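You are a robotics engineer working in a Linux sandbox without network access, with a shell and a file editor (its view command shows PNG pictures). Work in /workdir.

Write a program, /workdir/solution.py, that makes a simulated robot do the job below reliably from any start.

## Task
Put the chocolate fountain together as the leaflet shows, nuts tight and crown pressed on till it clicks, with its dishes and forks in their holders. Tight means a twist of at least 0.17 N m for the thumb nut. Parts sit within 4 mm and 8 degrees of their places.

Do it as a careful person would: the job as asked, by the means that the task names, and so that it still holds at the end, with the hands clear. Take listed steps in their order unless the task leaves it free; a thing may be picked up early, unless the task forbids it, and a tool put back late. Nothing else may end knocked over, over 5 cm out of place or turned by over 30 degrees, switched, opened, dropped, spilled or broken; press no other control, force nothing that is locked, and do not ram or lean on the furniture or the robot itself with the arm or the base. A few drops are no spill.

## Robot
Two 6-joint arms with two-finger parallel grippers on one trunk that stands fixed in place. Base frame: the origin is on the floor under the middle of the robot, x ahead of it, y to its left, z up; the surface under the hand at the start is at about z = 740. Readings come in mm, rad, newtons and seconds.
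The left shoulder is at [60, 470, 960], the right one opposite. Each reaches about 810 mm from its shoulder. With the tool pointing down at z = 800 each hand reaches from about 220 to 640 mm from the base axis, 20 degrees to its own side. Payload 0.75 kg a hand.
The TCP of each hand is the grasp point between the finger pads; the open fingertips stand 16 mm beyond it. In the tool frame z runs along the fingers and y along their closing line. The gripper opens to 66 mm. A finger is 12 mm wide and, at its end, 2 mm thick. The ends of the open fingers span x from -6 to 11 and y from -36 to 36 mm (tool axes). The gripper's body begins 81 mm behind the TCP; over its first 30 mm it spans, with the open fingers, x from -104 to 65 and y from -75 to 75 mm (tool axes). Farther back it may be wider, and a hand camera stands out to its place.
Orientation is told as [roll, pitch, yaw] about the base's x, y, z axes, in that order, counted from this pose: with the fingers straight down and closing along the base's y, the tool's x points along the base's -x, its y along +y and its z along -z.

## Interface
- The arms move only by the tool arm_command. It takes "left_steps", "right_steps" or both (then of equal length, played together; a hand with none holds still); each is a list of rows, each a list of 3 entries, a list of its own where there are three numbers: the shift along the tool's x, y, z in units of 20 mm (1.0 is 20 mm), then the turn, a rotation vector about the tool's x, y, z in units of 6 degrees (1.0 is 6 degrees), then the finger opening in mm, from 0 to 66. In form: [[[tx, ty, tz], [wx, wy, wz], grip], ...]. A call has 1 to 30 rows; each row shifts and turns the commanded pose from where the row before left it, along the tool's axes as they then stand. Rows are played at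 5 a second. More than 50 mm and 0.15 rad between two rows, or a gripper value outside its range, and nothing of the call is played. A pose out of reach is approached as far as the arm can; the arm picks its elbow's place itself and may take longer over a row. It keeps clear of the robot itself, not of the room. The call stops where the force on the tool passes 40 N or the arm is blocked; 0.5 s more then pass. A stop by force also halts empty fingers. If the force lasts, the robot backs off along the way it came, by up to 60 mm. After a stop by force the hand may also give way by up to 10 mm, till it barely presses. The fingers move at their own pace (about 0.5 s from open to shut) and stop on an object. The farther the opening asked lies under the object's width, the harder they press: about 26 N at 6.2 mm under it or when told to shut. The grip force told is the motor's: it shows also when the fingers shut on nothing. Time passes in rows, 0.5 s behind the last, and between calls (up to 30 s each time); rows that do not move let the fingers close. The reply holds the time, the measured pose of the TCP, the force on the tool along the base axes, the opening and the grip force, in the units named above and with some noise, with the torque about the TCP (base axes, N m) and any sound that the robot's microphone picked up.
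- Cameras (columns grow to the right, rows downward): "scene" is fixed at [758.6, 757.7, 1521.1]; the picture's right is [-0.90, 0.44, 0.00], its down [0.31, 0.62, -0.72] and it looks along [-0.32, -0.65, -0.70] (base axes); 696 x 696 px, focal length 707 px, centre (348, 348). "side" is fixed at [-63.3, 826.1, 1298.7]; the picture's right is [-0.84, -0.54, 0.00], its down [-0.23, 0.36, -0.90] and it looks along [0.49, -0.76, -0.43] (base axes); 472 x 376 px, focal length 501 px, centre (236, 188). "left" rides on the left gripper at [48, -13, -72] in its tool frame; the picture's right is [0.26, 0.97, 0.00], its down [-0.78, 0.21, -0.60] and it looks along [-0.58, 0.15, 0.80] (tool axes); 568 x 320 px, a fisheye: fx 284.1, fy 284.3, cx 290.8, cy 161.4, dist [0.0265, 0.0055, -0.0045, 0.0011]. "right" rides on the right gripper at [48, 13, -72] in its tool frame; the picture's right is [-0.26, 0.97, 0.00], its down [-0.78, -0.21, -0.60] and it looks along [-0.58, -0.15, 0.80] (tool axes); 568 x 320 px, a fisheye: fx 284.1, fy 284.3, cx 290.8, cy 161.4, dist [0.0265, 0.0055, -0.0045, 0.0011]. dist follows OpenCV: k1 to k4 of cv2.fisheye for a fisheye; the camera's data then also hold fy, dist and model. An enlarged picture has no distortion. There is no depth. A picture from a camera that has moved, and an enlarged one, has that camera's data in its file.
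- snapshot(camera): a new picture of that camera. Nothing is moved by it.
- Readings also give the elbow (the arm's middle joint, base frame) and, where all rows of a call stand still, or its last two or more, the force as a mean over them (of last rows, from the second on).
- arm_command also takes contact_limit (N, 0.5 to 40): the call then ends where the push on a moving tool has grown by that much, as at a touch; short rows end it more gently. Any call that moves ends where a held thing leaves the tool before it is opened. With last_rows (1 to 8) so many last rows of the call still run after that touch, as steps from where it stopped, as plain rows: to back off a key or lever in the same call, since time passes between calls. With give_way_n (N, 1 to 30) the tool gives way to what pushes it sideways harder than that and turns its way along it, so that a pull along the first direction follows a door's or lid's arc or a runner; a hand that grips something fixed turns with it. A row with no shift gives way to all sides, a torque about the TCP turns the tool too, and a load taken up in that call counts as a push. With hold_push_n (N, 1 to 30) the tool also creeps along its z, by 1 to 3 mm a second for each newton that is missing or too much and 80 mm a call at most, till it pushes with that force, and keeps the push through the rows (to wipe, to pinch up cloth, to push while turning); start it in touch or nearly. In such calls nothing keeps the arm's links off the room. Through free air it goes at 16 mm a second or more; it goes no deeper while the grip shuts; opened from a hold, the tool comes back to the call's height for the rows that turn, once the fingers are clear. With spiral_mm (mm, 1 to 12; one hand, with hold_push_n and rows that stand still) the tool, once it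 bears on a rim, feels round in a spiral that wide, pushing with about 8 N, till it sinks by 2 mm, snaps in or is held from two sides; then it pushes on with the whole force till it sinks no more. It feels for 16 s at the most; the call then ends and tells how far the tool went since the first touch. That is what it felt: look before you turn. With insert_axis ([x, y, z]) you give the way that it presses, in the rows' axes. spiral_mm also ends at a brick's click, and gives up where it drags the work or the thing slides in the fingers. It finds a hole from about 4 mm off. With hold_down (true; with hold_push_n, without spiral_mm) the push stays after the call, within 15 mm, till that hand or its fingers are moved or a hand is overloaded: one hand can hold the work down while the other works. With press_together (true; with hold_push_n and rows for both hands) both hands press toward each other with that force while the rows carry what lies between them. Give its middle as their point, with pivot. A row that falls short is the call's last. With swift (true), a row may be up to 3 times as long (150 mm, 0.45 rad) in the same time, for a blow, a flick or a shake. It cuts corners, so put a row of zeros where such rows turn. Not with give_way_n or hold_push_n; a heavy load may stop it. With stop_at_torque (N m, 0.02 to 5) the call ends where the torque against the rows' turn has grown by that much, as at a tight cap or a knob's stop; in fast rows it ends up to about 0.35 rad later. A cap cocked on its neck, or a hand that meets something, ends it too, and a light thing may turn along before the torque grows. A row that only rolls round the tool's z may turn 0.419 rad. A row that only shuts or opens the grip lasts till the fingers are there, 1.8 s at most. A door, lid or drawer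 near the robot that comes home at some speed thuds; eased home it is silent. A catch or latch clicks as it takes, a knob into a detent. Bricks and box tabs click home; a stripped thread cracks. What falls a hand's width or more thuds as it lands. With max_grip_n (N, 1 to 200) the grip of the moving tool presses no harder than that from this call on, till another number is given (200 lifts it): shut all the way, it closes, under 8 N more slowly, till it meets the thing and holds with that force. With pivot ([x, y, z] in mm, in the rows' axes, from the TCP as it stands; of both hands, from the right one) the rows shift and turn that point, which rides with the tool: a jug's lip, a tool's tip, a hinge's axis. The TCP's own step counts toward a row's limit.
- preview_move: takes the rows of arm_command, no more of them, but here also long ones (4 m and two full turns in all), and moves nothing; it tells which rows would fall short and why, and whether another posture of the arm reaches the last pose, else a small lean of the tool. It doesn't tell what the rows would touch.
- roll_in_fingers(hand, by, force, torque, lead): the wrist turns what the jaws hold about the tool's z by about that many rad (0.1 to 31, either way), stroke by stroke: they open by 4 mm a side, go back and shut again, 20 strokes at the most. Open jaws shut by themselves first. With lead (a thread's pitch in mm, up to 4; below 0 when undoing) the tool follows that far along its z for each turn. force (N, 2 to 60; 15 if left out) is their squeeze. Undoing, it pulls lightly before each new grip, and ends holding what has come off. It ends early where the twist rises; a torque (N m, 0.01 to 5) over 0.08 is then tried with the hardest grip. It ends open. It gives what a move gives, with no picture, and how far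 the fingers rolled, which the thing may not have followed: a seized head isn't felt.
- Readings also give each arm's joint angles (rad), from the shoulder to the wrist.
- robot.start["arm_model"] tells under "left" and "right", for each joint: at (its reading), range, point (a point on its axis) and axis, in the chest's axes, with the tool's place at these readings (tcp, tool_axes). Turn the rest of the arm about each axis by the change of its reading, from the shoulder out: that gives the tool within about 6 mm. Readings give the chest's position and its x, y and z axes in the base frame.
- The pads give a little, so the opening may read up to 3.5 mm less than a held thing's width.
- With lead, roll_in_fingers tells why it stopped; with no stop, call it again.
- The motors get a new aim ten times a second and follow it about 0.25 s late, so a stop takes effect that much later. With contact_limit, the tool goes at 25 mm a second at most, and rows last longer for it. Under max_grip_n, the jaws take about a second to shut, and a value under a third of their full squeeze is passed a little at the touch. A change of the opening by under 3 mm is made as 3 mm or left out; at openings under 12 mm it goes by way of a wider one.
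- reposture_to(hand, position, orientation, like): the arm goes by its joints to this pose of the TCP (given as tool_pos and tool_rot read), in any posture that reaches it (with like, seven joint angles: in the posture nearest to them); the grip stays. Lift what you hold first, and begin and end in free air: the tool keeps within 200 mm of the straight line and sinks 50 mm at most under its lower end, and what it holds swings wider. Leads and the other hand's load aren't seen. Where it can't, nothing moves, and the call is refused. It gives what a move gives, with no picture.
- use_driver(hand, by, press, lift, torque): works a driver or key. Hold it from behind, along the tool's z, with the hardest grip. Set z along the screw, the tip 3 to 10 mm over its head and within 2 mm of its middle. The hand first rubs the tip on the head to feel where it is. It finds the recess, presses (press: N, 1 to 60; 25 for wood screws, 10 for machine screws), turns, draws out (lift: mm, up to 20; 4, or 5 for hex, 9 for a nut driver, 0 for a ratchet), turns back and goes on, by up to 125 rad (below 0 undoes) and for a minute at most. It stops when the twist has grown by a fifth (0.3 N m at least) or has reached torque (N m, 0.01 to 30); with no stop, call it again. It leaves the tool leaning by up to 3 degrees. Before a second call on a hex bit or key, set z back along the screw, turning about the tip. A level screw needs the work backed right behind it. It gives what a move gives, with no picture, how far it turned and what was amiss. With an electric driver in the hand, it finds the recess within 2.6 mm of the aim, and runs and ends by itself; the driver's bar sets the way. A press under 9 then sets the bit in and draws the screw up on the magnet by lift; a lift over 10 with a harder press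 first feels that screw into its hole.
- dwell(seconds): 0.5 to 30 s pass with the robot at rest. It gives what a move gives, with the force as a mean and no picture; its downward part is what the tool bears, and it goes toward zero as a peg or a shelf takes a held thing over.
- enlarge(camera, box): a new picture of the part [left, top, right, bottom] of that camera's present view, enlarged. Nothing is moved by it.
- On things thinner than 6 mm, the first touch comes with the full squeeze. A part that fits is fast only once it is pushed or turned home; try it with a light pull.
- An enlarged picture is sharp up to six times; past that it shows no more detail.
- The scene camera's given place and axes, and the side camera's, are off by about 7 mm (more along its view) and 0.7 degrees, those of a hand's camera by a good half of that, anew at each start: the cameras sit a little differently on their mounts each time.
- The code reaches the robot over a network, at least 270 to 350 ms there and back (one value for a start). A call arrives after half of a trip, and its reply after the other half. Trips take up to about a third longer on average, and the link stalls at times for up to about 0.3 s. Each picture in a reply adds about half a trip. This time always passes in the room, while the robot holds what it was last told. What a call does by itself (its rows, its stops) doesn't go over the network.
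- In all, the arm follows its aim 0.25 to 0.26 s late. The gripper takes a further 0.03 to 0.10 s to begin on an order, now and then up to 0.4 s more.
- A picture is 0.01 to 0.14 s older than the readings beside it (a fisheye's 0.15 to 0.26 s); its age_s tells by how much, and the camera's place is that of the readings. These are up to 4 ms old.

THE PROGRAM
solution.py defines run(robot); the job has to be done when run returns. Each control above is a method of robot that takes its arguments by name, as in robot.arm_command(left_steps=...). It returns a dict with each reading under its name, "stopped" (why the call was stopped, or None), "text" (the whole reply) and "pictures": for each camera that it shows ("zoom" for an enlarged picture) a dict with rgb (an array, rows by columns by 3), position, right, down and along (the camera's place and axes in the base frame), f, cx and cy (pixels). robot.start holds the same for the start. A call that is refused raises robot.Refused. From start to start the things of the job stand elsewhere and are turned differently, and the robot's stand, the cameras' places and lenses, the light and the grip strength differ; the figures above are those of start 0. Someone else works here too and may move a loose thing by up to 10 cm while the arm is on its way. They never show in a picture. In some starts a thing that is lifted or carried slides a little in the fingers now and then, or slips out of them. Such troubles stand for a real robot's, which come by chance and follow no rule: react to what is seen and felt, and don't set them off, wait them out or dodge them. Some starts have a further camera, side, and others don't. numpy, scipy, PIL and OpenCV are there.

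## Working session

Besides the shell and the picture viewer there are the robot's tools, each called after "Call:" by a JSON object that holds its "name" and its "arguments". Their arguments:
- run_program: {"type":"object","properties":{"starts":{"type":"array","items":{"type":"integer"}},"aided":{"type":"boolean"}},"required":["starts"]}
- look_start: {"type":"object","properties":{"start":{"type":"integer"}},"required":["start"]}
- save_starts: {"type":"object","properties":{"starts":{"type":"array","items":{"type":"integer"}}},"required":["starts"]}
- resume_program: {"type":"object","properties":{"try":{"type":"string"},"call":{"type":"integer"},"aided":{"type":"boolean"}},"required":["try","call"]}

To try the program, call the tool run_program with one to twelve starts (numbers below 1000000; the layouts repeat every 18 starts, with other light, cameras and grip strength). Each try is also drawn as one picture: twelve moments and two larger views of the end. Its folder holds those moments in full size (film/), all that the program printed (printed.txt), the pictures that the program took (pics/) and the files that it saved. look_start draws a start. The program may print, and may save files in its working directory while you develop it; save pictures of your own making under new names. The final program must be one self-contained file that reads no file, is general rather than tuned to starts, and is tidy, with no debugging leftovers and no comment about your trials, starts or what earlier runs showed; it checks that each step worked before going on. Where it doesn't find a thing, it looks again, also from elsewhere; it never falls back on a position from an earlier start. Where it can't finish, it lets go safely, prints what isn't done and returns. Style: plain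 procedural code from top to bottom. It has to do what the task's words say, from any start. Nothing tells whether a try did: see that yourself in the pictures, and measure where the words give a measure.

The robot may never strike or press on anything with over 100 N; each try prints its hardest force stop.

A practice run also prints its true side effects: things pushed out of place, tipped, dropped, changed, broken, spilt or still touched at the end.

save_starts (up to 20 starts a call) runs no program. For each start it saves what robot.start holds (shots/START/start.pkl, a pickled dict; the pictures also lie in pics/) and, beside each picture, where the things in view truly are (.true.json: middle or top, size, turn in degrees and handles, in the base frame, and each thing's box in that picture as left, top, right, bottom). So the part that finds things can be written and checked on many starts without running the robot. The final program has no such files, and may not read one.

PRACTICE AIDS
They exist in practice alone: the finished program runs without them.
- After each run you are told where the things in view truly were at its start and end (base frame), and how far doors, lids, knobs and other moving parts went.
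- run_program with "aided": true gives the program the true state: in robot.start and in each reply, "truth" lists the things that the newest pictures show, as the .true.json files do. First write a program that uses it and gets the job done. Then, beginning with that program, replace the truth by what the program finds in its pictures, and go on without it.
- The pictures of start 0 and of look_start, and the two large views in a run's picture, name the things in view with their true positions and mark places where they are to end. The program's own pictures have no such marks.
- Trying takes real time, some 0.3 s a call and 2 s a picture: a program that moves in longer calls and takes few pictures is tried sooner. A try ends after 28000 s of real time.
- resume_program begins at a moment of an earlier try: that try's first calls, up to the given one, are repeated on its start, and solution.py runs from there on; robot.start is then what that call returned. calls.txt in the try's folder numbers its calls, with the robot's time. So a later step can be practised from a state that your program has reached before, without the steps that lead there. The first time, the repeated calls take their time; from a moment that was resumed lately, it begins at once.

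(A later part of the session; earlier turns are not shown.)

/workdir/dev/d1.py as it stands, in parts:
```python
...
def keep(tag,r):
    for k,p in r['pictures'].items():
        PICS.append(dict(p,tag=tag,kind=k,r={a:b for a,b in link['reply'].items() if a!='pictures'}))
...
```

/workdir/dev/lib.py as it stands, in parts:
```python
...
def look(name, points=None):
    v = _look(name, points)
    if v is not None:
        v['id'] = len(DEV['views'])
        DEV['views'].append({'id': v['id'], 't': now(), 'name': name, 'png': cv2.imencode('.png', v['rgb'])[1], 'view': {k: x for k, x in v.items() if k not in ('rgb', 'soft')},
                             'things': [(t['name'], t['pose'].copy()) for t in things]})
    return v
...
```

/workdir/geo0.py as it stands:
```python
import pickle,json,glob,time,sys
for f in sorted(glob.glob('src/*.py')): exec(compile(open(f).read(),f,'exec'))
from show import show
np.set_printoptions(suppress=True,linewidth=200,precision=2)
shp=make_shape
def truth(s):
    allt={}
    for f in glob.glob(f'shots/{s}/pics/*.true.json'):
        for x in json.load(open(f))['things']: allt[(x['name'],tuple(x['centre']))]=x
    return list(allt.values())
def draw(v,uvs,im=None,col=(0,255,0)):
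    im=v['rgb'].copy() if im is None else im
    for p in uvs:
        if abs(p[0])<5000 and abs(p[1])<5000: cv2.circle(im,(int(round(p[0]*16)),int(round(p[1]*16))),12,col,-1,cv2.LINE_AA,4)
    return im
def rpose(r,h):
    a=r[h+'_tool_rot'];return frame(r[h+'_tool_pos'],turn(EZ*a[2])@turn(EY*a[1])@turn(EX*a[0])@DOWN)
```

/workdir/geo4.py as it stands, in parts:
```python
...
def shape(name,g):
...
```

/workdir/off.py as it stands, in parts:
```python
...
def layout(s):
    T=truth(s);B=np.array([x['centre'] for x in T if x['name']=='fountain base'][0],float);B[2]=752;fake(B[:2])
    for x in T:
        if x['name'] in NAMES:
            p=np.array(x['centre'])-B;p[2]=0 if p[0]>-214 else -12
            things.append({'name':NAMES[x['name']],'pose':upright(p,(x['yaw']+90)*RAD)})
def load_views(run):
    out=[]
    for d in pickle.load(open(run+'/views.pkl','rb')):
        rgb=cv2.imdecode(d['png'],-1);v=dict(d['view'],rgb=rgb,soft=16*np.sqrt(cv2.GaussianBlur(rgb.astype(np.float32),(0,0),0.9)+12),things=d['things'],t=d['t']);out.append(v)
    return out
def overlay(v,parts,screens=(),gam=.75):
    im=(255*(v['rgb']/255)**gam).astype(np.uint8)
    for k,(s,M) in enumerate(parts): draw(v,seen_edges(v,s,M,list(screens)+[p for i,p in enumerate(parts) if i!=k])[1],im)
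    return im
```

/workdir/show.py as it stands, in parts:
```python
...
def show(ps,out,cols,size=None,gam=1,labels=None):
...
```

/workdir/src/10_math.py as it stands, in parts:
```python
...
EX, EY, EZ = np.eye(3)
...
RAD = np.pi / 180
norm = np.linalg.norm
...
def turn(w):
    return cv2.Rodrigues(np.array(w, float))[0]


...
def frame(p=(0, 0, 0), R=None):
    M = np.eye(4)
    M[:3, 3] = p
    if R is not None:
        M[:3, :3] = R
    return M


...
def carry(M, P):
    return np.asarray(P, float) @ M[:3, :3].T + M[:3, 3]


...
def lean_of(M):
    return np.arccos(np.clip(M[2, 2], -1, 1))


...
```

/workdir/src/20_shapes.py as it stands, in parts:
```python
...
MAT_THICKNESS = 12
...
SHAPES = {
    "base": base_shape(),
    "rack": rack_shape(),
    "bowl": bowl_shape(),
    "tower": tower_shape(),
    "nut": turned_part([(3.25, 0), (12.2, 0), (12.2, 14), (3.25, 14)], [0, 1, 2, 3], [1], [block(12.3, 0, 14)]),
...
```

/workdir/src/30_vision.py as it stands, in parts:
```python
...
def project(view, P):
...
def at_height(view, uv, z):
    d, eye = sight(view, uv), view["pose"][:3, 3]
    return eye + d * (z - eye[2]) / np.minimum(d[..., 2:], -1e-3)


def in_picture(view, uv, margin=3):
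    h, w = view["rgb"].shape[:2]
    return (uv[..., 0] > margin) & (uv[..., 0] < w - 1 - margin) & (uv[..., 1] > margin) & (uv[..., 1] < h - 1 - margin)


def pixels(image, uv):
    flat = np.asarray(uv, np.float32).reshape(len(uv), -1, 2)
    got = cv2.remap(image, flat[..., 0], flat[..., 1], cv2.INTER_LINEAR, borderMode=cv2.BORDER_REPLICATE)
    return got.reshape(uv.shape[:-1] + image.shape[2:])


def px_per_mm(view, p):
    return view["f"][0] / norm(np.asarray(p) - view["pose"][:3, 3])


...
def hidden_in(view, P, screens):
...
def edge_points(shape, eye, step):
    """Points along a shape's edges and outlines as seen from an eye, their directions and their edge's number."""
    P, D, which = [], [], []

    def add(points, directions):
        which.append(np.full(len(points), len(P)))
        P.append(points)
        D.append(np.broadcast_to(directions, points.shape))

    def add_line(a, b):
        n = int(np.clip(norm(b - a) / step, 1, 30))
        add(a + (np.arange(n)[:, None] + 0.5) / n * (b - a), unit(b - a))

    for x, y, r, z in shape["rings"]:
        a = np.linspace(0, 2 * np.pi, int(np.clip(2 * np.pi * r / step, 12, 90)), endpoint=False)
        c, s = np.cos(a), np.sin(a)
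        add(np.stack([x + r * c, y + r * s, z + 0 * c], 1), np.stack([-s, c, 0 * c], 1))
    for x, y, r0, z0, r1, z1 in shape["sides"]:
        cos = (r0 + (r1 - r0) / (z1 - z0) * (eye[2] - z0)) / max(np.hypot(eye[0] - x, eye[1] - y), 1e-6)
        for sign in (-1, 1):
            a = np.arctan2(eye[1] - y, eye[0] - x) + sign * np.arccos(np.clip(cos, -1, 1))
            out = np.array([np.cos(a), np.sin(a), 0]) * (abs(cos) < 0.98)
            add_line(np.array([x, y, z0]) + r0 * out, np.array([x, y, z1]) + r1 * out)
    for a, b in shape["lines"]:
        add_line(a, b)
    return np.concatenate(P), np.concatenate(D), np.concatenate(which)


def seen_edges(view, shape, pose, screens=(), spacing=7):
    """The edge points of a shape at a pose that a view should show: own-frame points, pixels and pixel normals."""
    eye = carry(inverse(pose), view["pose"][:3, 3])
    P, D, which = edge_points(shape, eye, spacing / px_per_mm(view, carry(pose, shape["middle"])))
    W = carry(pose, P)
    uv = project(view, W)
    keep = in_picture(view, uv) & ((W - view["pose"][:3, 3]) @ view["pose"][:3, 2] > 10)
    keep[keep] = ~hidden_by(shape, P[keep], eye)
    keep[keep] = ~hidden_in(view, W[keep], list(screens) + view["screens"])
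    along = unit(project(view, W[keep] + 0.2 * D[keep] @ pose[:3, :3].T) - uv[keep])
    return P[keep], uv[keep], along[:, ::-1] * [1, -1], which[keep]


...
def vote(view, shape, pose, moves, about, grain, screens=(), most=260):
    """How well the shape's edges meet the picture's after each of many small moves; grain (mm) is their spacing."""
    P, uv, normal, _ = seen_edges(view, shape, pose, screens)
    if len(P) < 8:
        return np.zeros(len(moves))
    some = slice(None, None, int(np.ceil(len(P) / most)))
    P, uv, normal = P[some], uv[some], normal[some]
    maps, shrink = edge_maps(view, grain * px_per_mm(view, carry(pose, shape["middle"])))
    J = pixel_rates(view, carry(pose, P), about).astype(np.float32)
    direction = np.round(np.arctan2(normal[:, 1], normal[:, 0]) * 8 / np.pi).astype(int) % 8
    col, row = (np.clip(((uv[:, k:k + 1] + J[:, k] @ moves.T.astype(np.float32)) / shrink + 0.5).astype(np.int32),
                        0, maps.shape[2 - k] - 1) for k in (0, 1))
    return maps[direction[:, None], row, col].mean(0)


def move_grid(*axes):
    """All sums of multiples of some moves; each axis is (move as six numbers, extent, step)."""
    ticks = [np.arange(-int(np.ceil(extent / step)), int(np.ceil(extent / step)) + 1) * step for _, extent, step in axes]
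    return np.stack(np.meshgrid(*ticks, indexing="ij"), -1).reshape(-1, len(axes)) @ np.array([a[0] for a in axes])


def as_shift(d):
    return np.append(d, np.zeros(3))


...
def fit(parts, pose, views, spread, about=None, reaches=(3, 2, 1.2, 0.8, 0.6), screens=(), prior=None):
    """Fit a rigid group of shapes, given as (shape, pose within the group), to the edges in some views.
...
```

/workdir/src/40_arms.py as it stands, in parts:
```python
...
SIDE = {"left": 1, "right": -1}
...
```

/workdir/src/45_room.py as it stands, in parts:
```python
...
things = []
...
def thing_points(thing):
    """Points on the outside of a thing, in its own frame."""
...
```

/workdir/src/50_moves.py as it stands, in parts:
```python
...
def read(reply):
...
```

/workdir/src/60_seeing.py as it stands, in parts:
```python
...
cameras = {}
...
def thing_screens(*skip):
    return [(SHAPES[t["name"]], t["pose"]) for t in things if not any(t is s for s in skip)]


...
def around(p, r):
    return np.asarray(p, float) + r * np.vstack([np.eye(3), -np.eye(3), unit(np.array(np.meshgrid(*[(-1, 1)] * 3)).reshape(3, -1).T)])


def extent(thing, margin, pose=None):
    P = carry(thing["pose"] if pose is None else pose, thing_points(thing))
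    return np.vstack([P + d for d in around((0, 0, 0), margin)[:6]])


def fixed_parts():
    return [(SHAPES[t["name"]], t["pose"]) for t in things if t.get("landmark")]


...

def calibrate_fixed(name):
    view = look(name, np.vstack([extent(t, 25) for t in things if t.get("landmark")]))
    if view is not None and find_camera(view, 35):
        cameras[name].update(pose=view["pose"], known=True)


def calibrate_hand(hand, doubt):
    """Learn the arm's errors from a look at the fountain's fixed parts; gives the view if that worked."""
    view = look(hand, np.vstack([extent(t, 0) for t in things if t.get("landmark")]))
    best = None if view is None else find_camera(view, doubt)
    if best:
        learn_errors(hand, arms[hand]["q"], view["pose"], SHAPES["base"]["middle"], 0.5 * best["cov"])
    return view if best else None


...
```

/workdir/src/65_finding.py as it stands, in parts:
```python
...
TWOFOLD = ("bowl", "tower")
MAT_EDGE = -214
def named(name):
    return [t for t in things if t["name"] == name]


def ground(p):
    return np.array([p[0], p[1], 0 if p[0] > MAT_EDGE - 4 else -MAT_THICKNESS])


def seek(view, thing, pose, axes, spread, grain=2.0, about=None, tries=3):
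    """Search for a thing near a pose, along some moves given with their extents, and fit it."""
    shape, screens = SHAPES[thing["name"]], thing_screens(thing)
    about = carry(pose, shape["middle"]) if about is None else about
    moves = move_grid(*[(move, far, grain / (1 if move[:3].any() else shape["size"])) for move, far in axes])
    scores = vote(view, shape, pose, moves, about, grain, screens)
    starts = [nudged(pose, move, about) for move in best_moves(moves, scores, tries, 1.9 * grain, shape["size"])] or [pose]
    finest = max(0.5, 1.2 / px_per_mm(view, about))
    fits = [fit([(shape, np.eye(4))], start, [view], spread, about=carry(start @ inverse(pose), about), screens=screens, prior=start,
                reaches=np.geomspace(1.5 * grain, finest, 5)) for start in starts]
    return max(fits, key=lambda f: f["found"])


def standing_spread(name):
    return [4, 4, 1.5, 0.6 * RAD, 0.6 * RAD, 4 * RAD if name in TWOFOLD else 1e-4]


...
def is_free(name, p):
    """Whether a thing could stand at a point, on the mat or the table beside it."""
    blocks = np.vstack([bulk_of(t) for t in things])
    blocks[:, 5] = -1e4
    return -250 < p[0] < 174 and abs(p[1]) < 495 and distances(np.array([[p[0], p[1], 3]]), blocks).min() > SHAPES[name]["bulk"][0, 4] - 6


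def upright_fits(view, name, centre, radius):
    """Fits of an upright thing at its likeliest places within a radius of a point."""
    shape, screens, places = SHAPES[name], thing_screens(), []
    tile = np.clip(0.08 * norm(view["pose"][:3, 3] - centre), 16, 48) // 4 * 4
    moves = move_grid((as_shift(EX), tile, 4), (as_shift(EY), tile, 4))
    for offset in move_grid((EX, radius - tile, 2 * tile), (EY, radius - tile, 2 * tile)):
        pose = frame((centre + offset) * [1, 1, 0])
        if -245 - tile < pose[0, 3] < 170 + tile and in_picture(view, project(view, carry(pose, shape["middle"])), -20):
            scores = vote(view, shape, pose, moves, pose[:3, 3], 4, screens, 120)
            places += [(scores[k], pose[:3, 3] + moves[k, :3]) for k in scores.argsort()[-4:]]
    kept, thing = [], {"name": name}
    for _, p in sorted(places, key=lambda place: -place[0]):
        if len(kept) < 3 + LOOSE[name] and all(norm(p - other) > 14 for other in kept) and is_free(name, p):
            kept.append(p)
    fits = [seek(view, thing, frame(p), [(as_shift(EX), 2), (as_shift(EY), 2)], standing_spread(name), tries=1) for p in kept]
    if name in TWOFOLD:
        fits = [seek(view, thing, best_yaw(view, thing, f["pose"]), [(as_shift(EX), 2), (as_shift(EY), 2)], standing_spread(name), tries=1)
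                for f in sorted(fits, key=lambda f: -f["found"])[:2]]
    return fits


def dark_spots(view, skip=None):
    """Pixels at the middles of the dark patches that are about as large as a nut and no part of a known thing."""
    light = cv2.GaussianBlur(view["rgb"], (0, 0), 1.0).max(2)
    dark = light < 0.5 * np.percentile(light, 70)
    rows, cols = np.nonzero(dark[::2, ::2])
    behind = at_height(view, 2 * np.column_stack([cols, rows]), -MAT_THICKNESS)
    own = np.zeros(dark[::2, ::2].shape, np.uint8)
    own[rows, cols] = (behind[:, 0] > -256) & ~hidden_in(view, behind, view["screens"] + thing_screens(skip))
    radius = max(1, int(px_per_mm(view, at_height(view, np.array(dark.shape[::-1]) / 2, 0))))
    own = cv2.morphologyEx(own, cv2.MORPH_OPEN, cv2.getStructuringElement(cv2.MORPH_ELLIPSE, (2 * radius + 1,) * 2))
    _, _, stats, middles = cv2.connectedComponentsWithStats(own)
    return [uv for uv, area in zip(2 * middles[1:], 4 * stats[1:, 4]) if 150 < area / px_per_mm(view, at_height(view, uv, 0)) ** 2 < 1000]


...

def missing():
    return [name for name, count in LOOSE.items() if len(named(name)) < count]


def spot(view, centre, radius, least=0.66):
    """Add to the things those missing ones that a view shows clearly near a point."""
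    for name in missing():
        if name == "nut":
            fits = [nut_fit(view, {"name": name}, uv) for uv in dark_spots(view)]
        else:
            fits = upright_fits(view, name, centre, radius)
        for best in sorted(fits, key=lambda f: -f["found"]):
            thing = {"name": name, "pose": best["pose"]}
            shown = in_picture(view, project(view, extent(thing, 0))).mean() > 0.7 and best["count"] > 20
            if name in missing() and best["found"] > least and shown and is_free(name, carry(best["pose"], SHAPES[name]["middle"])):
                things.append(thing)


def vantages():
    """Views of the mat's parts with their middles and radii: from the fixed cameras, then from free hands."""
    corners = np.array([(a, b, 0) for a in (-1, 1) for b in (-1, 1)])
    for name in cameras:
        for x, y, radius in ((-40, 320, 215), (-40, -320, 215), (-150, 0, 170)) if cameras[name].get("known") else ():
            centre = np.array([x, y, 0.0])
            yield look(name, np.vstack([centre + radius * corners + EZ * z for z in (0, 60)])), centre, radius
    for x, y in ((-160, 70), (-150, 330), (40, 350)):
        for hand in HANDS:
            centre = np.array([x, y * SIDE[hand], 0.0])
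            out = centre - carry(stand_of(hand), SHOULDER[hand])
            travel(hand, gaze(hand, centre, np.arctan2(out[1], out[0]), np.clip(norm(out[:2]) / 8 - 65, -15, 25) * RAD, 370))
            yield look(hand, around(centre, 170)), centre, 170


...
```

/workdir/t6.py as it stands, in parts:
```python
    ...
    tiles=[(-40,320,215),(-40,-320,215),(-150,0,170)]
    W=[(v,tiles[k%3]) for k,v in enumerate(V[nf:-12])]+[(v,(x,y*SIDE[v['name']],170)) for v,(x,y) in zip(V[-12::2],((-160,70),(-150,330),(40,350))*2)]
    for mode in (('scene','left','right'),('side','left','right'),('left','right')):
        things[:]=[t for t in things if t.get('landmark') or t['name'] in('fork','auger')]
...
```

View /workdir/pics/m1.png

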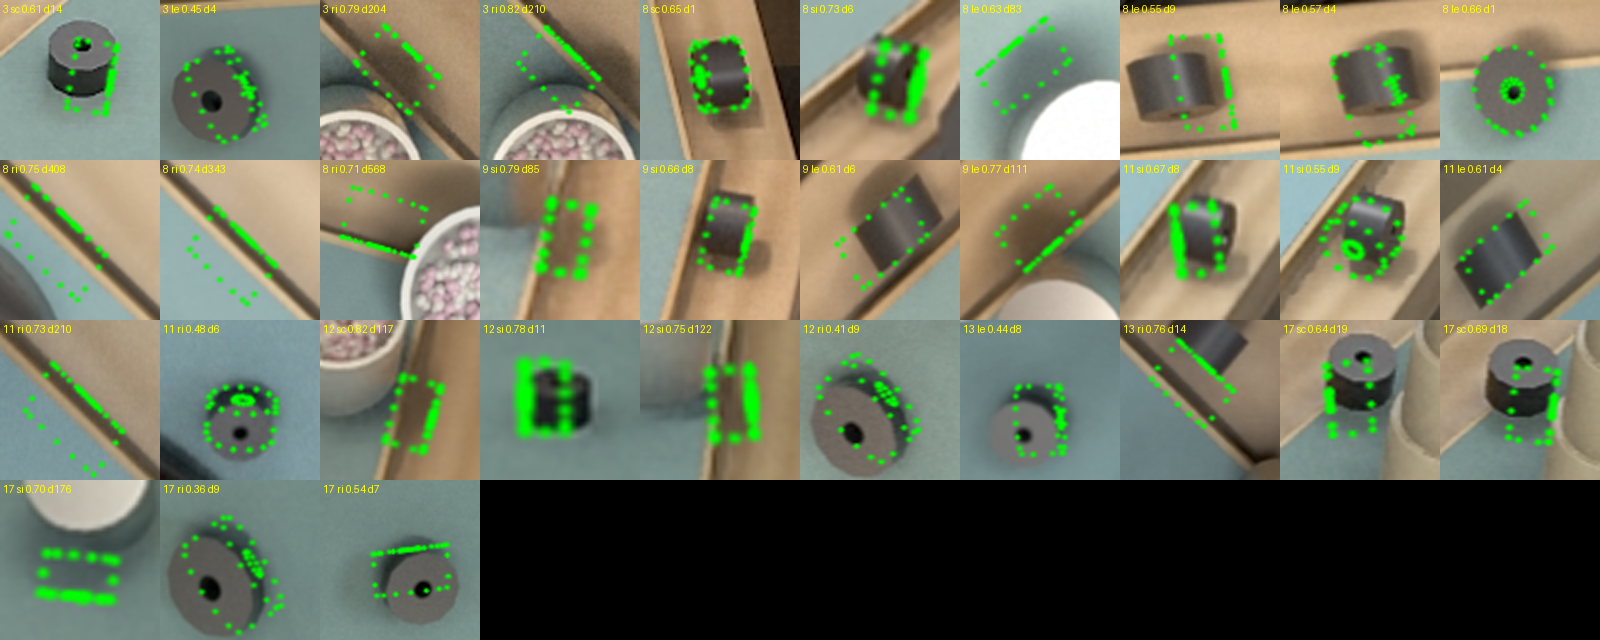

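```bash
cd /workdir && cat > t9.py <<'EOF'
exec(open('off.py').read())
def feat(im):
    l=np.log(im.astype(float)+4);return np.stack([l[...,0]-l[...,1],l[...,2]-l[...,1],l[...,1]],-1)
for s in (1,3,8,11,12,17):
    V=load_views('runs/012_start%d'%s);layout(s);T=[t for t in things if t['name']=='nut' and t['pose'][0,3]>-214]
    nf=len(V)-12-(6 if any(v['name']=='side' for v in V) else 3);done=set()
    for v in V[nf:-12]+V[-12::2]:
        F=feat(cv2.GaussianBlur(v['rgb'],(0,0),1))
        def sample(P):
            uv=project(v,P);k=in_picture(v,uv)&~hidden_in(v,P,v['screens']+thing_screens(*T));return F[uv[k,1].astype(int),uv[k,0].astype(int)]
        rng=np.random.default_rng(0)
        mat=sample(rng.uniform([-205,-480,0],[170,480,0],(3000,3)));wood=sample(rng.uniform([-250,-480,-12],[-228,480,-12],(1000,3)))
        nut=np.vstack([sample(t['pose'][:3,3]+rng.uniform([-6,-6,3],[6,6,13],(300,3))) for t in T])
        if len(nut)<100 or len(wood)<20 or v['name'] in done: continue
        done.add(v['name']);m=np.median(mat,0)
        f=lambda X:' '.join('%5.2f..%5.2f'%tuple(np.percentile(X[:,k]-m[k],[7,93])) for k in range(3))
        print('%2d %-5s'%(s,v['name']),m,'mat',f(mat),'|nut',f(nut),'|wood',f(wood))
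EOF
python3 t9.py
```

```text
 1 scene [-0.25  0.    4.88] mat -0.02.. 0.04 -0.01.. 0.02 -0.53.. 0.10 |nut  0.22.. 0.25 -0.03.. 0.00 -2.32..-0.32 |wood  0.37.. 0.41 -0.28..-0.23 -0.00.. 0.13
 1 side  [-0.25  0.    4.83] mat -0.02.. 0.10 -0.03.. 0.02 -0.61.. 0.08 |nut  0.08.. 0.27 -0.04.. 0.00 -1.61..-0.90 |wood  0.40.. 0.44 -0.33..-0.27 -0.07.. 0.05
 1 left  [-0.28 -0.01  4.96] mat -0.01.. 0.03 -0.02.. 0.01 -0.47.. 0.09 |nut  0.07.. 0.25 -0.11.. 0.03 -2.58..-0.60 |wood  0.39.. 0.44 -0.31..-0.25 -0.07.. 0.12
 1 right [-0.24 -0.02  4.74] mat -0.02.. 0.03 -0.01.. 0.02 -0.58.. 0.11 |nut  0.03.. 0.28 -0.04.. 0.02 -1.56..-0.84 |wood  0.39.. 0.43 -0.29..-0.25  0.00.. 0.14
 3 scene [-0.18 -0.06  4.98] mat -0.02.. 0.05 -0.03.. 0.02 -0.28.. 0.04 |nut  0.16.. 0.22  0.01.. 0.07 -1.69..-0.44 |wood  0.36.. 0.40 -0.27..-0.19 -0.01.. 0.12
 3 side  [-0.18 -0.03  4.76] mat -0.03.. 0.06 -0.03.. 0.03 -0.50.. 0.07 |nut  0.09.. 0.30 -0.06.. 0.03 -1.67..-0.89 |wood  0.39.. 0.44 -0.33..-0.26 -0.07.. 0.09
 3 left  [-0.19 -0.06  4.74] mat -0.02.. 0.04 -0.02.. 0.02 -0.26.. 0.04 |nut  0.13.. 0.26 -0.06.. 0.02 -2.43..-0.23 |wood  0.39.. 0.45 -0.33..-0.26 -0.26.. 0.08
 3 right [-0.18 -0.05  4.87] mat -0.02.. 0.03 -0.02.. 0.02 -0.71.. 0.06 |nut  0.12.. 0.26 -0.02.. 0.03 -1.61..-0.84 |wood  0.38.. 0.43 -0.28..-0.23 -0.33.. 0.07
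 8 scene [-0.14 -0.05  4.93] mat -0.02.. 0.03 -0.02.. 0.02 -0.35.. 0.08 |nut  0.22.. 0.27 -0.03.. 0.02 -2.53..-1.04 |wood  0.39.. 0.43 -0.37..-0.28 -0.13.. 0.02
 8 side  [-0.16 -0.03  5.06] mat -0.03.. 0.04 -0.02.. 0.02 -0.47.. 0.07 |nut  0.21.. 0.29 -0.09..-0.02 -1.57..-0.87 |wood  0.37.. 0.39 -0.30..-0.25 -0.20.. 0.02
 8 left  [-0.16 -0.05  5.11] mat -0.03.. 0.02 -0.02.. 0.02 -0.46.. 0.07 |nut  0.05.. 0.24 -0.06..-0.01 -1.74..-0.66 |wood  0.34.. 0.39 -0.30..-0.19 -0.21.. 0.06
11 scene [-0.23  0.02  4.9 ] mat -0.02.. 0.02 -0.01.. 0.01 -0.25.. 0.06 |nut  0.23.. 0.28 -0.02.. 0.00 -2.07..-1.14 |wood  0.41.. 0.45 -0.36..-0.29 -0.16.. 0.05
11 side  [-0.25  0.03  5.14] mat -0.02.. 0.08 -0.02.. 0.02 -0.39.. 0.06 |nut  0.06.. 0.28 -0.03..-0.00 -1.62..-0.98 |wood  0.39.. 0.42 -0.32..-0.26 -0.10.. 0.08
11 left  [-0.29  0.04  4.88] mat -0.02.. 0.02 -0.01.. 0.01 -0.25.. 0.04 |nut  0.17.. 0.25 -0.02.. 0.03 -2.11..-0.42 |wood  0.39.. 0.43 -0.32..-0.24 -0.15.. 0.06
11 right [-0.25  0.04  4.91] mat -0.02.. 0.02 -0.01.. 0.01 -0.42.. 0.06 |nut  0.23.. 0.27 -0.04.. 0.01 -1.97..-0.57 |wood  0.39.. 0.42 -0.29..-0.24 -0.07.. 0.06
12 scene [-0.16 -0.08  4.76] mat -0.02.. 0.03 -0.01.. 0.02 -0.46.. 0.08 |nut  0.24.. 0.29 -0.04.. 0.01 -2.20..-0.67 |wood  0.39.. 0.44 -0.34..-0.28 -0.11.. 0.09
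12 side  [-0.22 -0.05  4.76] mat -0.03.. 0.05 -0.02.. 0.02 -0.49.. 0.11 |nut  0.05.. 0.25 -0.05.. 0.05 -1.72..-1.02 |wood  0.40.. 0.45 -0.35..-0.29 -0.17.. 0.07
12 left  [-0.18 -0.08  4.93] mat -0.01.. 0.02 -0.02.. 0.01 -0.27.. 0.06 |nut  0.11.. 0.26 -0.09.. 0.00 -2.30..-0.48 |wood  0.38.. 0.44 -0.32..-0.26 -0.13.. 0.09
12 right [-0.16 -0.09  4.93] mat -0.02.. 0.02 -0.02.. 0.02 -0.25.. 0.08 |nut  0.22.. 0.27 -0.05..-0.00 -2.45..-0.49 |wood  0.38.. 0.42 -0.29..-0.25 -0.06.. 0.08
17 scene [-0.19 -0.06  4.8 ] mat -0.02.. 0.05 -0.03.. 0.02 -0.28.. 0.09 |nut  0.16.. 0.21 -0.01.. 0.07 -1.55..-0.27 |wood  0.35.. 0.40 -0.27..-0.16  0.03.. 0.17
17 side  [-0.21 -0.07  4.72] mat -0.02.. 0.03 -0.03.. 0.03 -0.39.. 0.08 |nut  0.21.. 0.26 -0.01.. 0.03 -1.77..-0.77 |wood  0.38.. 0.41 -0.28..-0.24  0.00.. 0.16
17 left  [-0.21 -0.04  4.85] mat -0.02.. 0.03 -0.03.. 0.03 -0.49.. 0.11 |nut  0.21.. 0.37 -0.13.. 0.04 -2.28..-0.70 |wood  0.38.. 0.43 -0.32..-0.19 -0.10.. 0.15
17 right [-0.23 -0.05  4.76] mat -0.03.. 0.02 -0.02.. 0.03 -0.58.. 0.08 |nut  0.14.. 0.26 -0.08..-0.01 -2.36..-0.51 |wood  0.39.. 0.43 -0.29..-0.25 -0.37.. 0.10
```

```bash
cd /workdir && python3 - <<'EOF'
s=open('/workdir/src/65_finding.py').read()
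a=s.index('def dark_spots(');b=s.index('def missing(')
s=s[:a]+'''def grey_patches(view, skip=None):
    """Masks of the dark grey patches that are about as large as a nut and no part of a known thing."""
    red, blue, light = np.moveaxis(tints(view) - cameras[view["name"]]["mat"], 2, 0)
    grey = (((red > 0.12) | (light < -1.2)) & (blue > -0.13) & (light < -0.15)).astype(np.uint8)
    rows, cols = np.nonzero(grey[::3, ::3])
    behind = at_height(view, 3 * np.column_stack([cols, rows]) + 1, -MAT_THICKNESS)
    own = np.zeros_like(grey[::3, ::3])
    own[rows, cols] = (behind[:, 0] > -256) & ~hidden_in(view, behind, view["screens"] + thing_screens(skip))
    grey *= np.kron(own, np.ones((3, 3), np.uint8))[:len(grey), :len(grey[0])]
    size = 2 * int(2.5 * px_per_mm(view, at_height(view, np.array(grey.shape[::-1]) / 2, 0))) + 1
    grey = cv2.morphologyEx(grey, cv2.MORPH_OPEN, cv2.getStructuringElement(cv2.MORPH_ELLIPSE, (size, size)))
    count, labels, stats, middles = cv2.connectedComponentsWithStats(grey)
    return [labels == k for k in range(1, count) if 150 < stats[k, 4] / px_per_mm(view, at_height(view, middles[k], 0)) ** 2 < 1300]


def overlap(view, patch, points):
    """How well the outline round some points covers a patch, from 0 to 1."""
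    inside = cv2.fillConvexPoly(np.zeros(patch.shape, np.uint8), cv2.convexHull(np.round(project(view, points)).astype(np.int32)), 1) > 0
    return np.sum(inside & patch) / np.sum(inside | patch)


def nut_fit(view, nut, patch):
    """The best fit of a nut to a patch: flat, leaning on the mat's edge, or standing on its rim."""
    uv = np.mean(np.nonzero(patch), axis=1)[::-1]
    x, middle = at_height(view, uv, 3)[0], SHAPES["nut"]["middle"]
    floors = [z for z, possible in ((0, x > MAT_EDGE - 8), (-MAT_THICKNESS, x < MAT_EDGE)) if possible]
    ways = [(np.eye(3), z + 7, 1) for z in floors]
    ways += [(turn(EZ * yaw) @ turn(EY * 90 * RAD), z + 12.2, 10) for z in floors for yaw in np.arange(0, 180, 22.5) * RAD]
    ways += [(turn(-EY * lean * RAD), 1, 10) for lean in (25, 40, 55) if abs(x - MAT_EDGE + 9) < 12]
    fits = [seek(view, nut, frame(at_height(view, uv, z) - R @ middle, R), [(as_shift(EX), 2), (as_shift(EY), 2)],
                 [4, 4, 2] + [doubt * RAD] * 3, tries=1) for R, z, doubt in ways]
    for f in fits:
        f["found"] = np.sqrt(f["found"] * overlap(view, patch, carry(f["pose"], thing_points(nut))))
    return max(fits, key=lambda f: f["found"] + 0.04 * (lean_of(f["pose"]) < 10 * RAD))


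'''+s[b:]
s=s.replace('nut_fit(view, {"name": name}, uv) for uv in dark_spots(view)','nut_fit(view, {"name": name}, patch) for patch in grey_patches(view)')
s=s.replace('''def ground(p):
    return np.array([p[0], p[1], 0 if p[0] > MAT_EDGE - 4 else -MAT_THICKNESS])


''','')
open('/workdir/src/65_finding.py','w').write(s)
s=open('/workdir/src/60_seeing.py').read()
s=s.replace('''def calibrate_fixed(name):''','''def tints(view):
    """Redness, blueness and lightness of each pixel, on a log scale."""
    red, green, blue = np.moveaxis(np.log(cv2.GaussianBlur(view["rgb"], (0, 0), 1.0) + np.float32(4)), 2, 0)
    return np.dstack([red - green, blue - green, green])


def note_mat(view):
    """Keep the mat's colour as a camera shows it round the base."""
    P = move_grid((EX, 170, 10), (EY, 260, 10))
    uv = project(view, P[~hidden_in(view, P, view["screens"] + fixed_parts())])
    cameras[view["name"]].setdefault("mat", np.median(pixels(tints(view), uv[in_picture(view, uv)]), axis=0))


def calibrate_fixed(name):''')
s=s.replace('''        cameras[name].update(pose=view["pose"], known=True)
''','''        cameras[name].update(pose=view["pose"], known=True)
        note_mat(view)
''')
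s=s.replace('''0.5 * best["cov"])
''','''0.5 * best["cov"])
        note_mat(view)
''')
open('/workdir/src/60_seeing.py','w').write(s)
s=open('/workdir/src/30_vision.py').read()
s=s.replace('''    keep[keep] = ~hidden_in(view, W[keep], list(screens) + view["screens"])
''','''    keep[keep] = ~hidden_in(view, W[keep], list(screens) + view["screens"])
    cells = np.round(uv[keep] / (0.7 * spacing)) @ [1e3, 1e6] + which[keep]
    keep[keep] = np.isin(np.arange(len(cells)), np.unique(cells, return_index=True)[1])
''')
open('/workdir/src/30_vision.py','w').write(s)
s=open('/workdir/t6.py').read()
s=s.replace("    for mode in","    cameras.clear()\n    for v in V[nf:]: cameras.setdefault(v['name'],{});note_mat(v)\n    for mode in")
open('/workdir/t6.py','w').write(s)
EOF
(python3 t6.py "[1,3,6,8,9]" >o1 & python3 t6.py "[11,12,13,17]" >o2; wait); cat o1 o2 | sed 's/ yaw0.0//g; s/ lean0//g'
```

```text
1 scene 9s missing []  [bowl sc d0.4 yaw-85.4] [tower le d1.8 yaw0.2]
1 side 13s missing []  [dish le d1.2] [bowl le d2.3 yaw0.4] [small tier ri d0.3]
1 left 10s missing [] 
3 scene 6s missing [] 
3 side 14s missing []  [dish le d1.5] [crown le d0.9] [bowl le d1.0 yaw0.2] [small tier ri d0.2]
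3 left 10s missing [] 
6 scene 7s missing []  [nut sc d0.4 lean40]
6 side 8s missing []  [bowl si d0.3 yaw24.1] [nut si d0.8 lean38] [nut le d1.8]
6 left 11s missing []  [nut le d1.8 lean40]
8 scene 10s missing []  [nut sc* d1.0 lean91]
8 side 21s missing []  [bowl si d0.8 yaw-62.4] [nut le d0.7] [small tier ri d1.3] [medium tier ri d2.1] [dish ri d2.0] [nut le* d1.1 lean90]
8 left 12s missing []  [nut le* d1.1 lean90]
9 scene 12s missing []  [nut sc* d0.1 lean89]
9 side 15s missing ['nut']  [dish le d0.8] [crown le d0.9] [medium tier ri d0.5] [small tier ri d0.8] [dish ri d0.5]
9 left 12s missing ['nut'] 
11 scene 9s missing []  [nut sc* d0.7 lean91]
11 side 17s missing ['nut']  [dish ri d4.1]
11 left 14s missing ['nut'] 
12 scene 21s missing ['tower']  [bowl sc d0.6 yaw-78.0]
12 side 11s missing []  [bowl le d0.7 yaw-0.3] [dish ri d1.1]
12 left 20s missing ['tower'] 
13 scene 7s missing []  [nut ri d0.1 lean89]
13 side 11s missing []  [bowl si d0.3 yaw6.5] [dish le d1.9] [nut le d0.7] [nut ri d0.1 lean89]
13 left 17s missing []  [nut ri d0.1 lean89] [tower le* d0.0 yaw0.1]
17 scene 6s missing [] 
17 side 5s missing []  [bowl si d0.7 yaw-9.8]
17 left 12s missing []  [medium tier ri d6.5] [large tier ri d6.8] [small tier ri* d6.4]
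```

```bash
cd /workdir && cat > t8.py <<'EOF'
exec(open('off.py').read())
ims=[];labs=[]
for s in (8,9,11,12):
    V=load_views('runs/012_start%d'%s);layout(s);T=[t for t in things if t['name']=='nut'];TT=truth(s)
    nf=len(V)-12-(6 if any(v['name']=='side' for v in V) else 3)
    cameras.clear()
    for v in V[nf:]: cameras.setdefault(v['name'],{});note_mat(v)
    things[:]=[t for t in things if t['name']!='nut']
    for v in V[nf:-12]+V[-12::2]:
      if s==12:
        t=named('tower')[0]
        if in_picture(v,project(v,t['pose'][:3,3])) and v['name']!='side':
            b=seek(v,t,t['pose'],[(as_shift(EX),4),(as_shift(EY),4)],standing_spread('tower'));ims.append(cv2.resize(overlay(v,[(SHAPES['tower'],b['pose'])]),(320,320),interpolation=cv2.INTER_AREA));labs.append('%.2f %.2f'%(b['found'],in_picture(v, project(v, extent(t, 0))).mean()))
        continue
      for p in grey_patches(v):
            b=nut_fit(v,{'name':'nut'},p);c=carry(b['pose'],(0,0,7));d=min(norm(t['pose'][:2,3]-c[:2]) for t in T)
            if d<15 and c[0]<-214:
                uv=project(v,c);im=overlay(v,[(SHAPES['nut'],b['pose'])]);im[...,0][p]=150;r=int(25*px_per_mm(v,c));ims.append(cv2.resize(cv2.getRectSubPix(im,(2*r,2*r),tuple(uv)),(320,320),interpolation=cv2.INTER_CUBIC));labs.append('%d %s %.2f d%.0f %s'%(s,v['name'][:2],b['found'],d,c.round(0)))
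show(ims,'pics/m1.png',6,260,1,labs);print(len(ims))
EOF
python3 t8.py
```

```text
16
```

View /workdir/pics/m1.png

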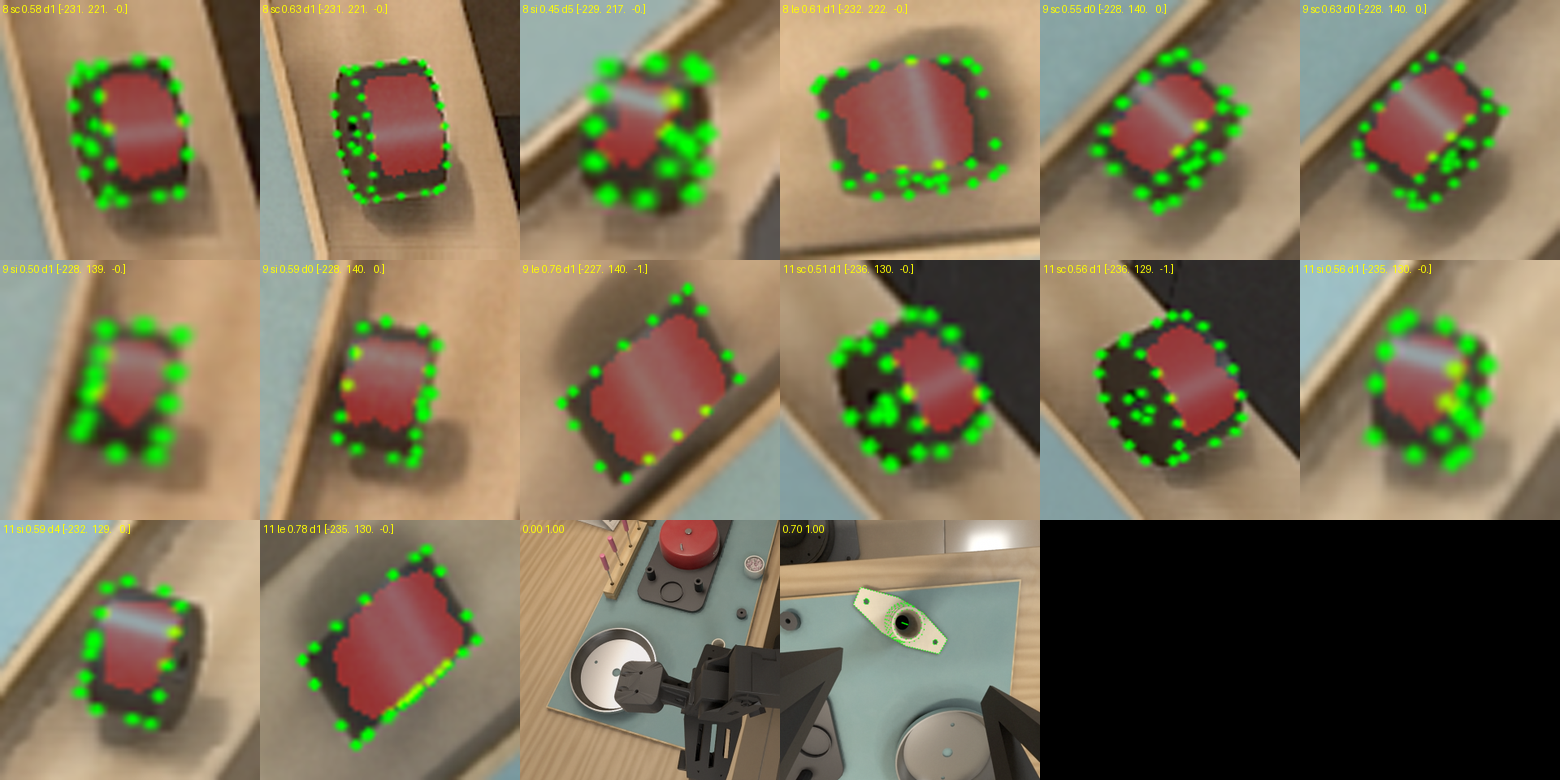

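```bash
cd /workdir && python3 - <<'EOF'
s=open('/workdir/src/65_finding.py').read()
s=s.replace("(((red > 0.12) | (light < -1.2)) & (blue > -0.13) & (light < -0.15))","((red > 0.12) & (blue > -0.13) & (light < -0.15) | (light < -1.15))")
s=s.replace('best["count"] > 20','best["count"] > 14')
s=s.replace('''    shape, screens, places = SHAPES[name], thing_screens(), []
''','''    shape, screens, places = dict(SHAPES[name], lines=[]), thing_screens(), []
''')
s=s.replace('''    fits = [seek(view, thing, frame(p), [(as_shift(EX), 2), (as_shift(EY), 2)], standing_spread(name), tries=1) for p in kept]
    if name in TWOFOLD:
''','''    fits = [fit([(shape, np.eye(4))], frame(p), [view], standing_spread(name), screens=screens,
                reaches=np.geomspace(4, max(0.5, 1.2 / px_per_mm(view, p)), 5)) for p in kept]
    if name in TWOFOLD:
''')
s=s.replace('yield look(hand, around(centre, 170)), centre, 170','yield look(hand, around(centre, 170)), centre, 220')
open('/workdir/src/65_finding.py','w').write(s)
s=open('/workdir/src/30_vision.py').read()
s=s.replace('''        for sign in (-1, 1):
            a = np.arctan2(eye[1] - y, eye[0] - x) + sign * np.arccos(np.clip(cos, -1, 1))
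            out = np.array([np.cos(a), np.sin(a), 0]) * (abs(cos) < 0.98)
''','''        for sign in (-1, 1) if abs(cos) < 0.9 else ():
            a = np.arctan2(eye[1] - y, eye[0] - x) + sign * np.arccos(cos)
            out = np.array([np.cos(a), np.sin(a), 0])
''')
open('/workdir/src/30_vision.py','w').write(s)
s=open('/workdir/t6.py').read()
s=s.replace("SIDE[v['name']],170)","SIDE[v['name']],220)")
open('/workdir/t6.py','w').write(s)
EOF
(python3 t6.py "[1,3,6,8,9]" >o1 & python3 t6.py "[11,12,13,17]" >o2; wait); cat o1 o2 | sed 's/ yaw0.0//g; s/ lean0//g'
```

```text
1 scene 9s missing []  [bowl sc d0.4 yaw-85.4] [tower le d1.9 yaw0.2]
1 side 11s missing []  [dish le d1.2] [bowl le d2.3 yaw0.4] [small tier ri d0.3]
1 left 9s missing [] 
3 scene 5s missing [] 
3 side 11s missing []  [crown le d1.0] [bowl le d1.0 yaw0.2] [dish ri d0.5] [small tier ri d0.2]
3 left 16s missing []  [tower le* d1.8 yaw-0.0 lean1]
6 scene 4s missing []  [nut sc d0.8 lean41] [dish le d1.6]
6 side 4s missing []  [bowl si d0.7 yaw24.0] [nut si d1.0 lean36]
6 left 9s missing []  [nut le d1.8 lean40]
8 scene 5s missing []  [nut sc d0.9 lean91]
8 side 12s missing ['medium tier']  [bowl si d1.1 yaw-79.0] [nut si d1.2 lean87] [small tier ri d1.3] [dish ri d2.0]
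8 left 13s missing ['medium tier']  [nut le* d1.1 lean90]
9 scene 8s missing []  [nut sc d0.1 lean89]
9 side 11s missing []  [nut si d0.5 lean85] [dish le d0.8] [crown le d0.9] [medium tier ri d0.6] [small tier ri d0.8] [dish ri d0.5]
9 left 11s missing []  [nut le d1.2 lean88]
11 scene 5s missing []  [nut sc d0.1 lean92]
11 side 7s missing []  [nut si d0.8 lean90] [dish ri d4.1]
11 left 15s missing []  [nut le d1.0 lean89] [tower le* d0.9]
12 scene 8s missing []  [bowl sc d0.6 yaw11.8] [tower le d0.6 yaw-0.5]
12 side 10s missing []  [bowl le d0.7 yaw-0.3] [dish ri d1.1]
12 left 21s missing ['tower', 'dish']  [crown le d550.9]
13 scene 6s missing []  [nut ri d0.1 lean89]
13 side 9s missing []  [bowl si d0.3 yaw6.5] [dish le d1.8] [nut le d0.7] [nut ri d0.1 lean89]
13 left 15s missing []  [nut ri d0.1 lean89] [crown le* d1.5] [tower le* d0.1 yaw0.1]
17 scene 6s missing [] 
17 side 5s missing [] 
17 left 13s missing ['dish']  [medium tier ri d6.5] [large tier ri d6.8] [small tier ri* d6.4]
```

```bash
cd /workdir && python3 - <<'EOF'
s=open('/workdir/src/65_finding.py').read()
s=s.replace('''def seek(view, thing, pose, axes, spread, grain=2.0, about=None, tries=3):
    """Search for a thing near a pose, along some moves given with their extents, and fit it."""
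    shape, screens = SHAPES[thing["name"]], thing_screens(thing)
''','''def across(far):
    return [(as_shift(EX), far), (as_shift(EY), far)]


def seek(view, thing, pose, axes, spread, grain=2.0, about=None, tries=3, shape=None):
    """Search for a thing near a pose, along some moves given with their extents, and fit it."""
    shape, screens = shape or SHAPES[thing["name"]], thing_screens(thing)
''')
s=s.replace('''    fits = [fit([(shape, np.eye(4))], frame(p), [view], standing_spread(name), screens=screens,
                reaches=np.geomspace(4, max(0.5, 1.2 / px_per_mm(view, p)), 5)) for p in kept]
''','''    fits = [seek(view, thing, frame(p), across(6), standing_spread(name), tries=2, shape=shape) for p in kept]
''')
s=s.replace('[(as_shift(EX), 2), (as_shift(EY), 2)]','across(2)')
s=s.replace('''    moves = move_grid((as_shift(EX), tile, 4), (as_shift(EY), tile, 4))
''','''    moves = move_grid(*[(*axis, 4) for axis in across(tile)])
''')
open('/workdir/src/65_finding.py','w').write(s)
EOF
sed -i "s/for mode in ((.*:/for mode in eval(sys.argv[2]):/" t6.py; M="[('left','right')]"; (python3 t6.py "[1,3,6,8,9]" $M >o1 & python3 t6.py "[11,12,13,17]" $M >o2; wait); cat o1 o2 | sed 's/ yaw0.0//g; s/ lean0//g'
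cat > t8.py <<'EOF'
exec(open('off.py').read())
for s,n in ((12,'dish'),(17,'dish'),(8,'medium tier'),(12,'tower'),(3,'tower')):
    V=load_views('runs/012_start%d'%s);layout(s);T=named(n);things[:]=[t for t in things if t['name']!=n]
    for v,(x,y) in zip(V[-12::2],((-160,70),(-150,330),(40,350))*2):
        for t in T:
            if in_picture(v,project(v,t['pose'][:3,3])):
                b=seek(v,t,t['pose'],across(8),standing_spread(n));F=upright_fits(v,n,np.array([x,y*SIDE[v['name']],0.]),220)
                print(s,n,v['id'],'%.2f n%d shown %.2f'%(b['found'],b['count'],in_picture(v, project(v, extent(t, 0))).mean()),is_free(n,b['pose'][:3,3]),['%.2f d%.0f'%(f['found'],norm(f['pose'][:3,3]-t['pose'][:3,3])) for f in F])
EOF
python3 t8.py
```

```text
1 left 11s missing [] 
3 left 12s missing [] 
6 left 12s missing []  [nut le d1.8 lean40]
8 left 15s missing []  [nut le* d1.1 lean90]
9 left 13s missing []  [nut le d1.2 lean88]
11 left 12s missing []  [nut le d1.0 lean89]
12 left 24s missing ['tower']  [crown le d550.8]
13 left 17s missing []  [nut ri d0.1 lean89] [tower le* d0.2 yaw0.1]
17 left 14s missing []  [medium tier ri d6.5] [large tier ri d6.8] [small tier ri* d6.4]
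12 dish 20 0.92 n78 shown 1.00 True ['0.92 d1', '0.00 d197', '0.00 d177', '0.27 d186', '0.46 d8']
12 dish 26 0.83 n74 shown 1.00 True ['0.99 d66', '0.00 d91', '0.83 d0', '0.46 d18', '0.25 d215']
12 dish 28 0.89 n82 shown 1.00 True ['0.89 d1', '0.37 d10', '0.27 d139', '0.35 d8', '0.18 d92']
17 dish 20 0.73 n16 shown 1.00 True ['0.92 d211', '0.00 d98', '0.00 d64', '0.32 d21', '0.19 d48']
17 dish 20 0.92 n76 shown 1.00 True ['0.92 d0', '0.00 d301', '0.00 d270', '0.32 d199', '0.19 d180']
17 dish 26 0.85 n78 shown 1.00 True ['0.85 d1', '0.76 d209', '0.20 d215', '0.00 d254', '0.45 d171']
17 dish 26 0.75 n68 shown 1.00 True ['0.85 d211', '0.76 d2', '0.20 d359', '0.00 d85', '0.45 d92']
8 medium tier 28 0.85 n82 shown 0.86 True ['0.85 d2', '0.33 d69', '0.00 d166', '0.13 d32']
8 medium tier 30 0.80 n93 shown 0.69 True ['0.79 d1', '0.15 d415', '0.18 d39', '0.08 d200']
12 tower 22 0.76 n186 shown 1.00 True ['0.31 d243', '0.26 d219']
3 tower 22 0.73 n208 shown 1.00 True ['0.73 d1', '0.28 d150']
3 tower 26 0.00 n0 shown 0.28 True ['0.43 d271', '0.26 d567']
```

```bash
cd /workdir && sed -i 's/    return maps\[direction\[:, None\], row, col\].mean(0)/    return maps[direction[:, None], row, col].sum(0) \/ (len(P) + 15)/' src/30_vision.py && python3 t8.py | grep tower; M="[('left','right'),('scene','left','right')]"; (python3 t6.py "[1,3,6,8,9]" $M >o1 & python3 t6.py "[11,12,13,17]" $M >o2; wait); cat o1 o2 | sed 's/ yaw0.0//g; s/ lean0//g'
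```

```text
12 tower 22 0.76 n186 shown 1.00 True ['0.70 d1', '0.42 d3']
3 tower 22 0.73 n208 shown 1.00 True ['0.73 d1', '0.28 d150']
3 tower 26 0.00 n0 shown 0.28 True ['0.29 d353', '0.23 d435']
1 left 11s missing [] 
1 scene 10s missing []  [bowl sc d0.4 yaw-85.4] [tower le d1.9 yaw0.2]
3 left 14s missing [] 
3 scene 7s missing [] 
6 left 13s missing []  [nut le d1.8 lean40]
6 scene 5s missing []  [nut sc d0.8 lean41]
8 left 16s missing []  [nut le* d1.1 lean90]
8 scene 6s missing []  [nut sc d0.9 lean91]
9 left 13s missing []  [nut le d1.2 lean88]
9 scene 8s missing []  [nut sc d0.1 lean89]
11 left 14s missing []  [nut le d1.0 lean89]
11 scene 6s missing []  [nut sc d0.1 lean92]
12 left 15s missing [] 
12 scene 11s missing []  [bowl sc d0.4 yaw-78.0] [tower le d1.0 yaw-0.4]
13 left 16s missing []  [nut ri d0.1 lean89] [tower le* d0.2 yaw0.1]
13 scene 8s missing []  [nut ri d0.1 lean89]
17 left 16s missing []  [medium tier ri d6.5] [large tier ri d6.8] [small tier ri* d6.4]
17 scene 7s missing [] 
```

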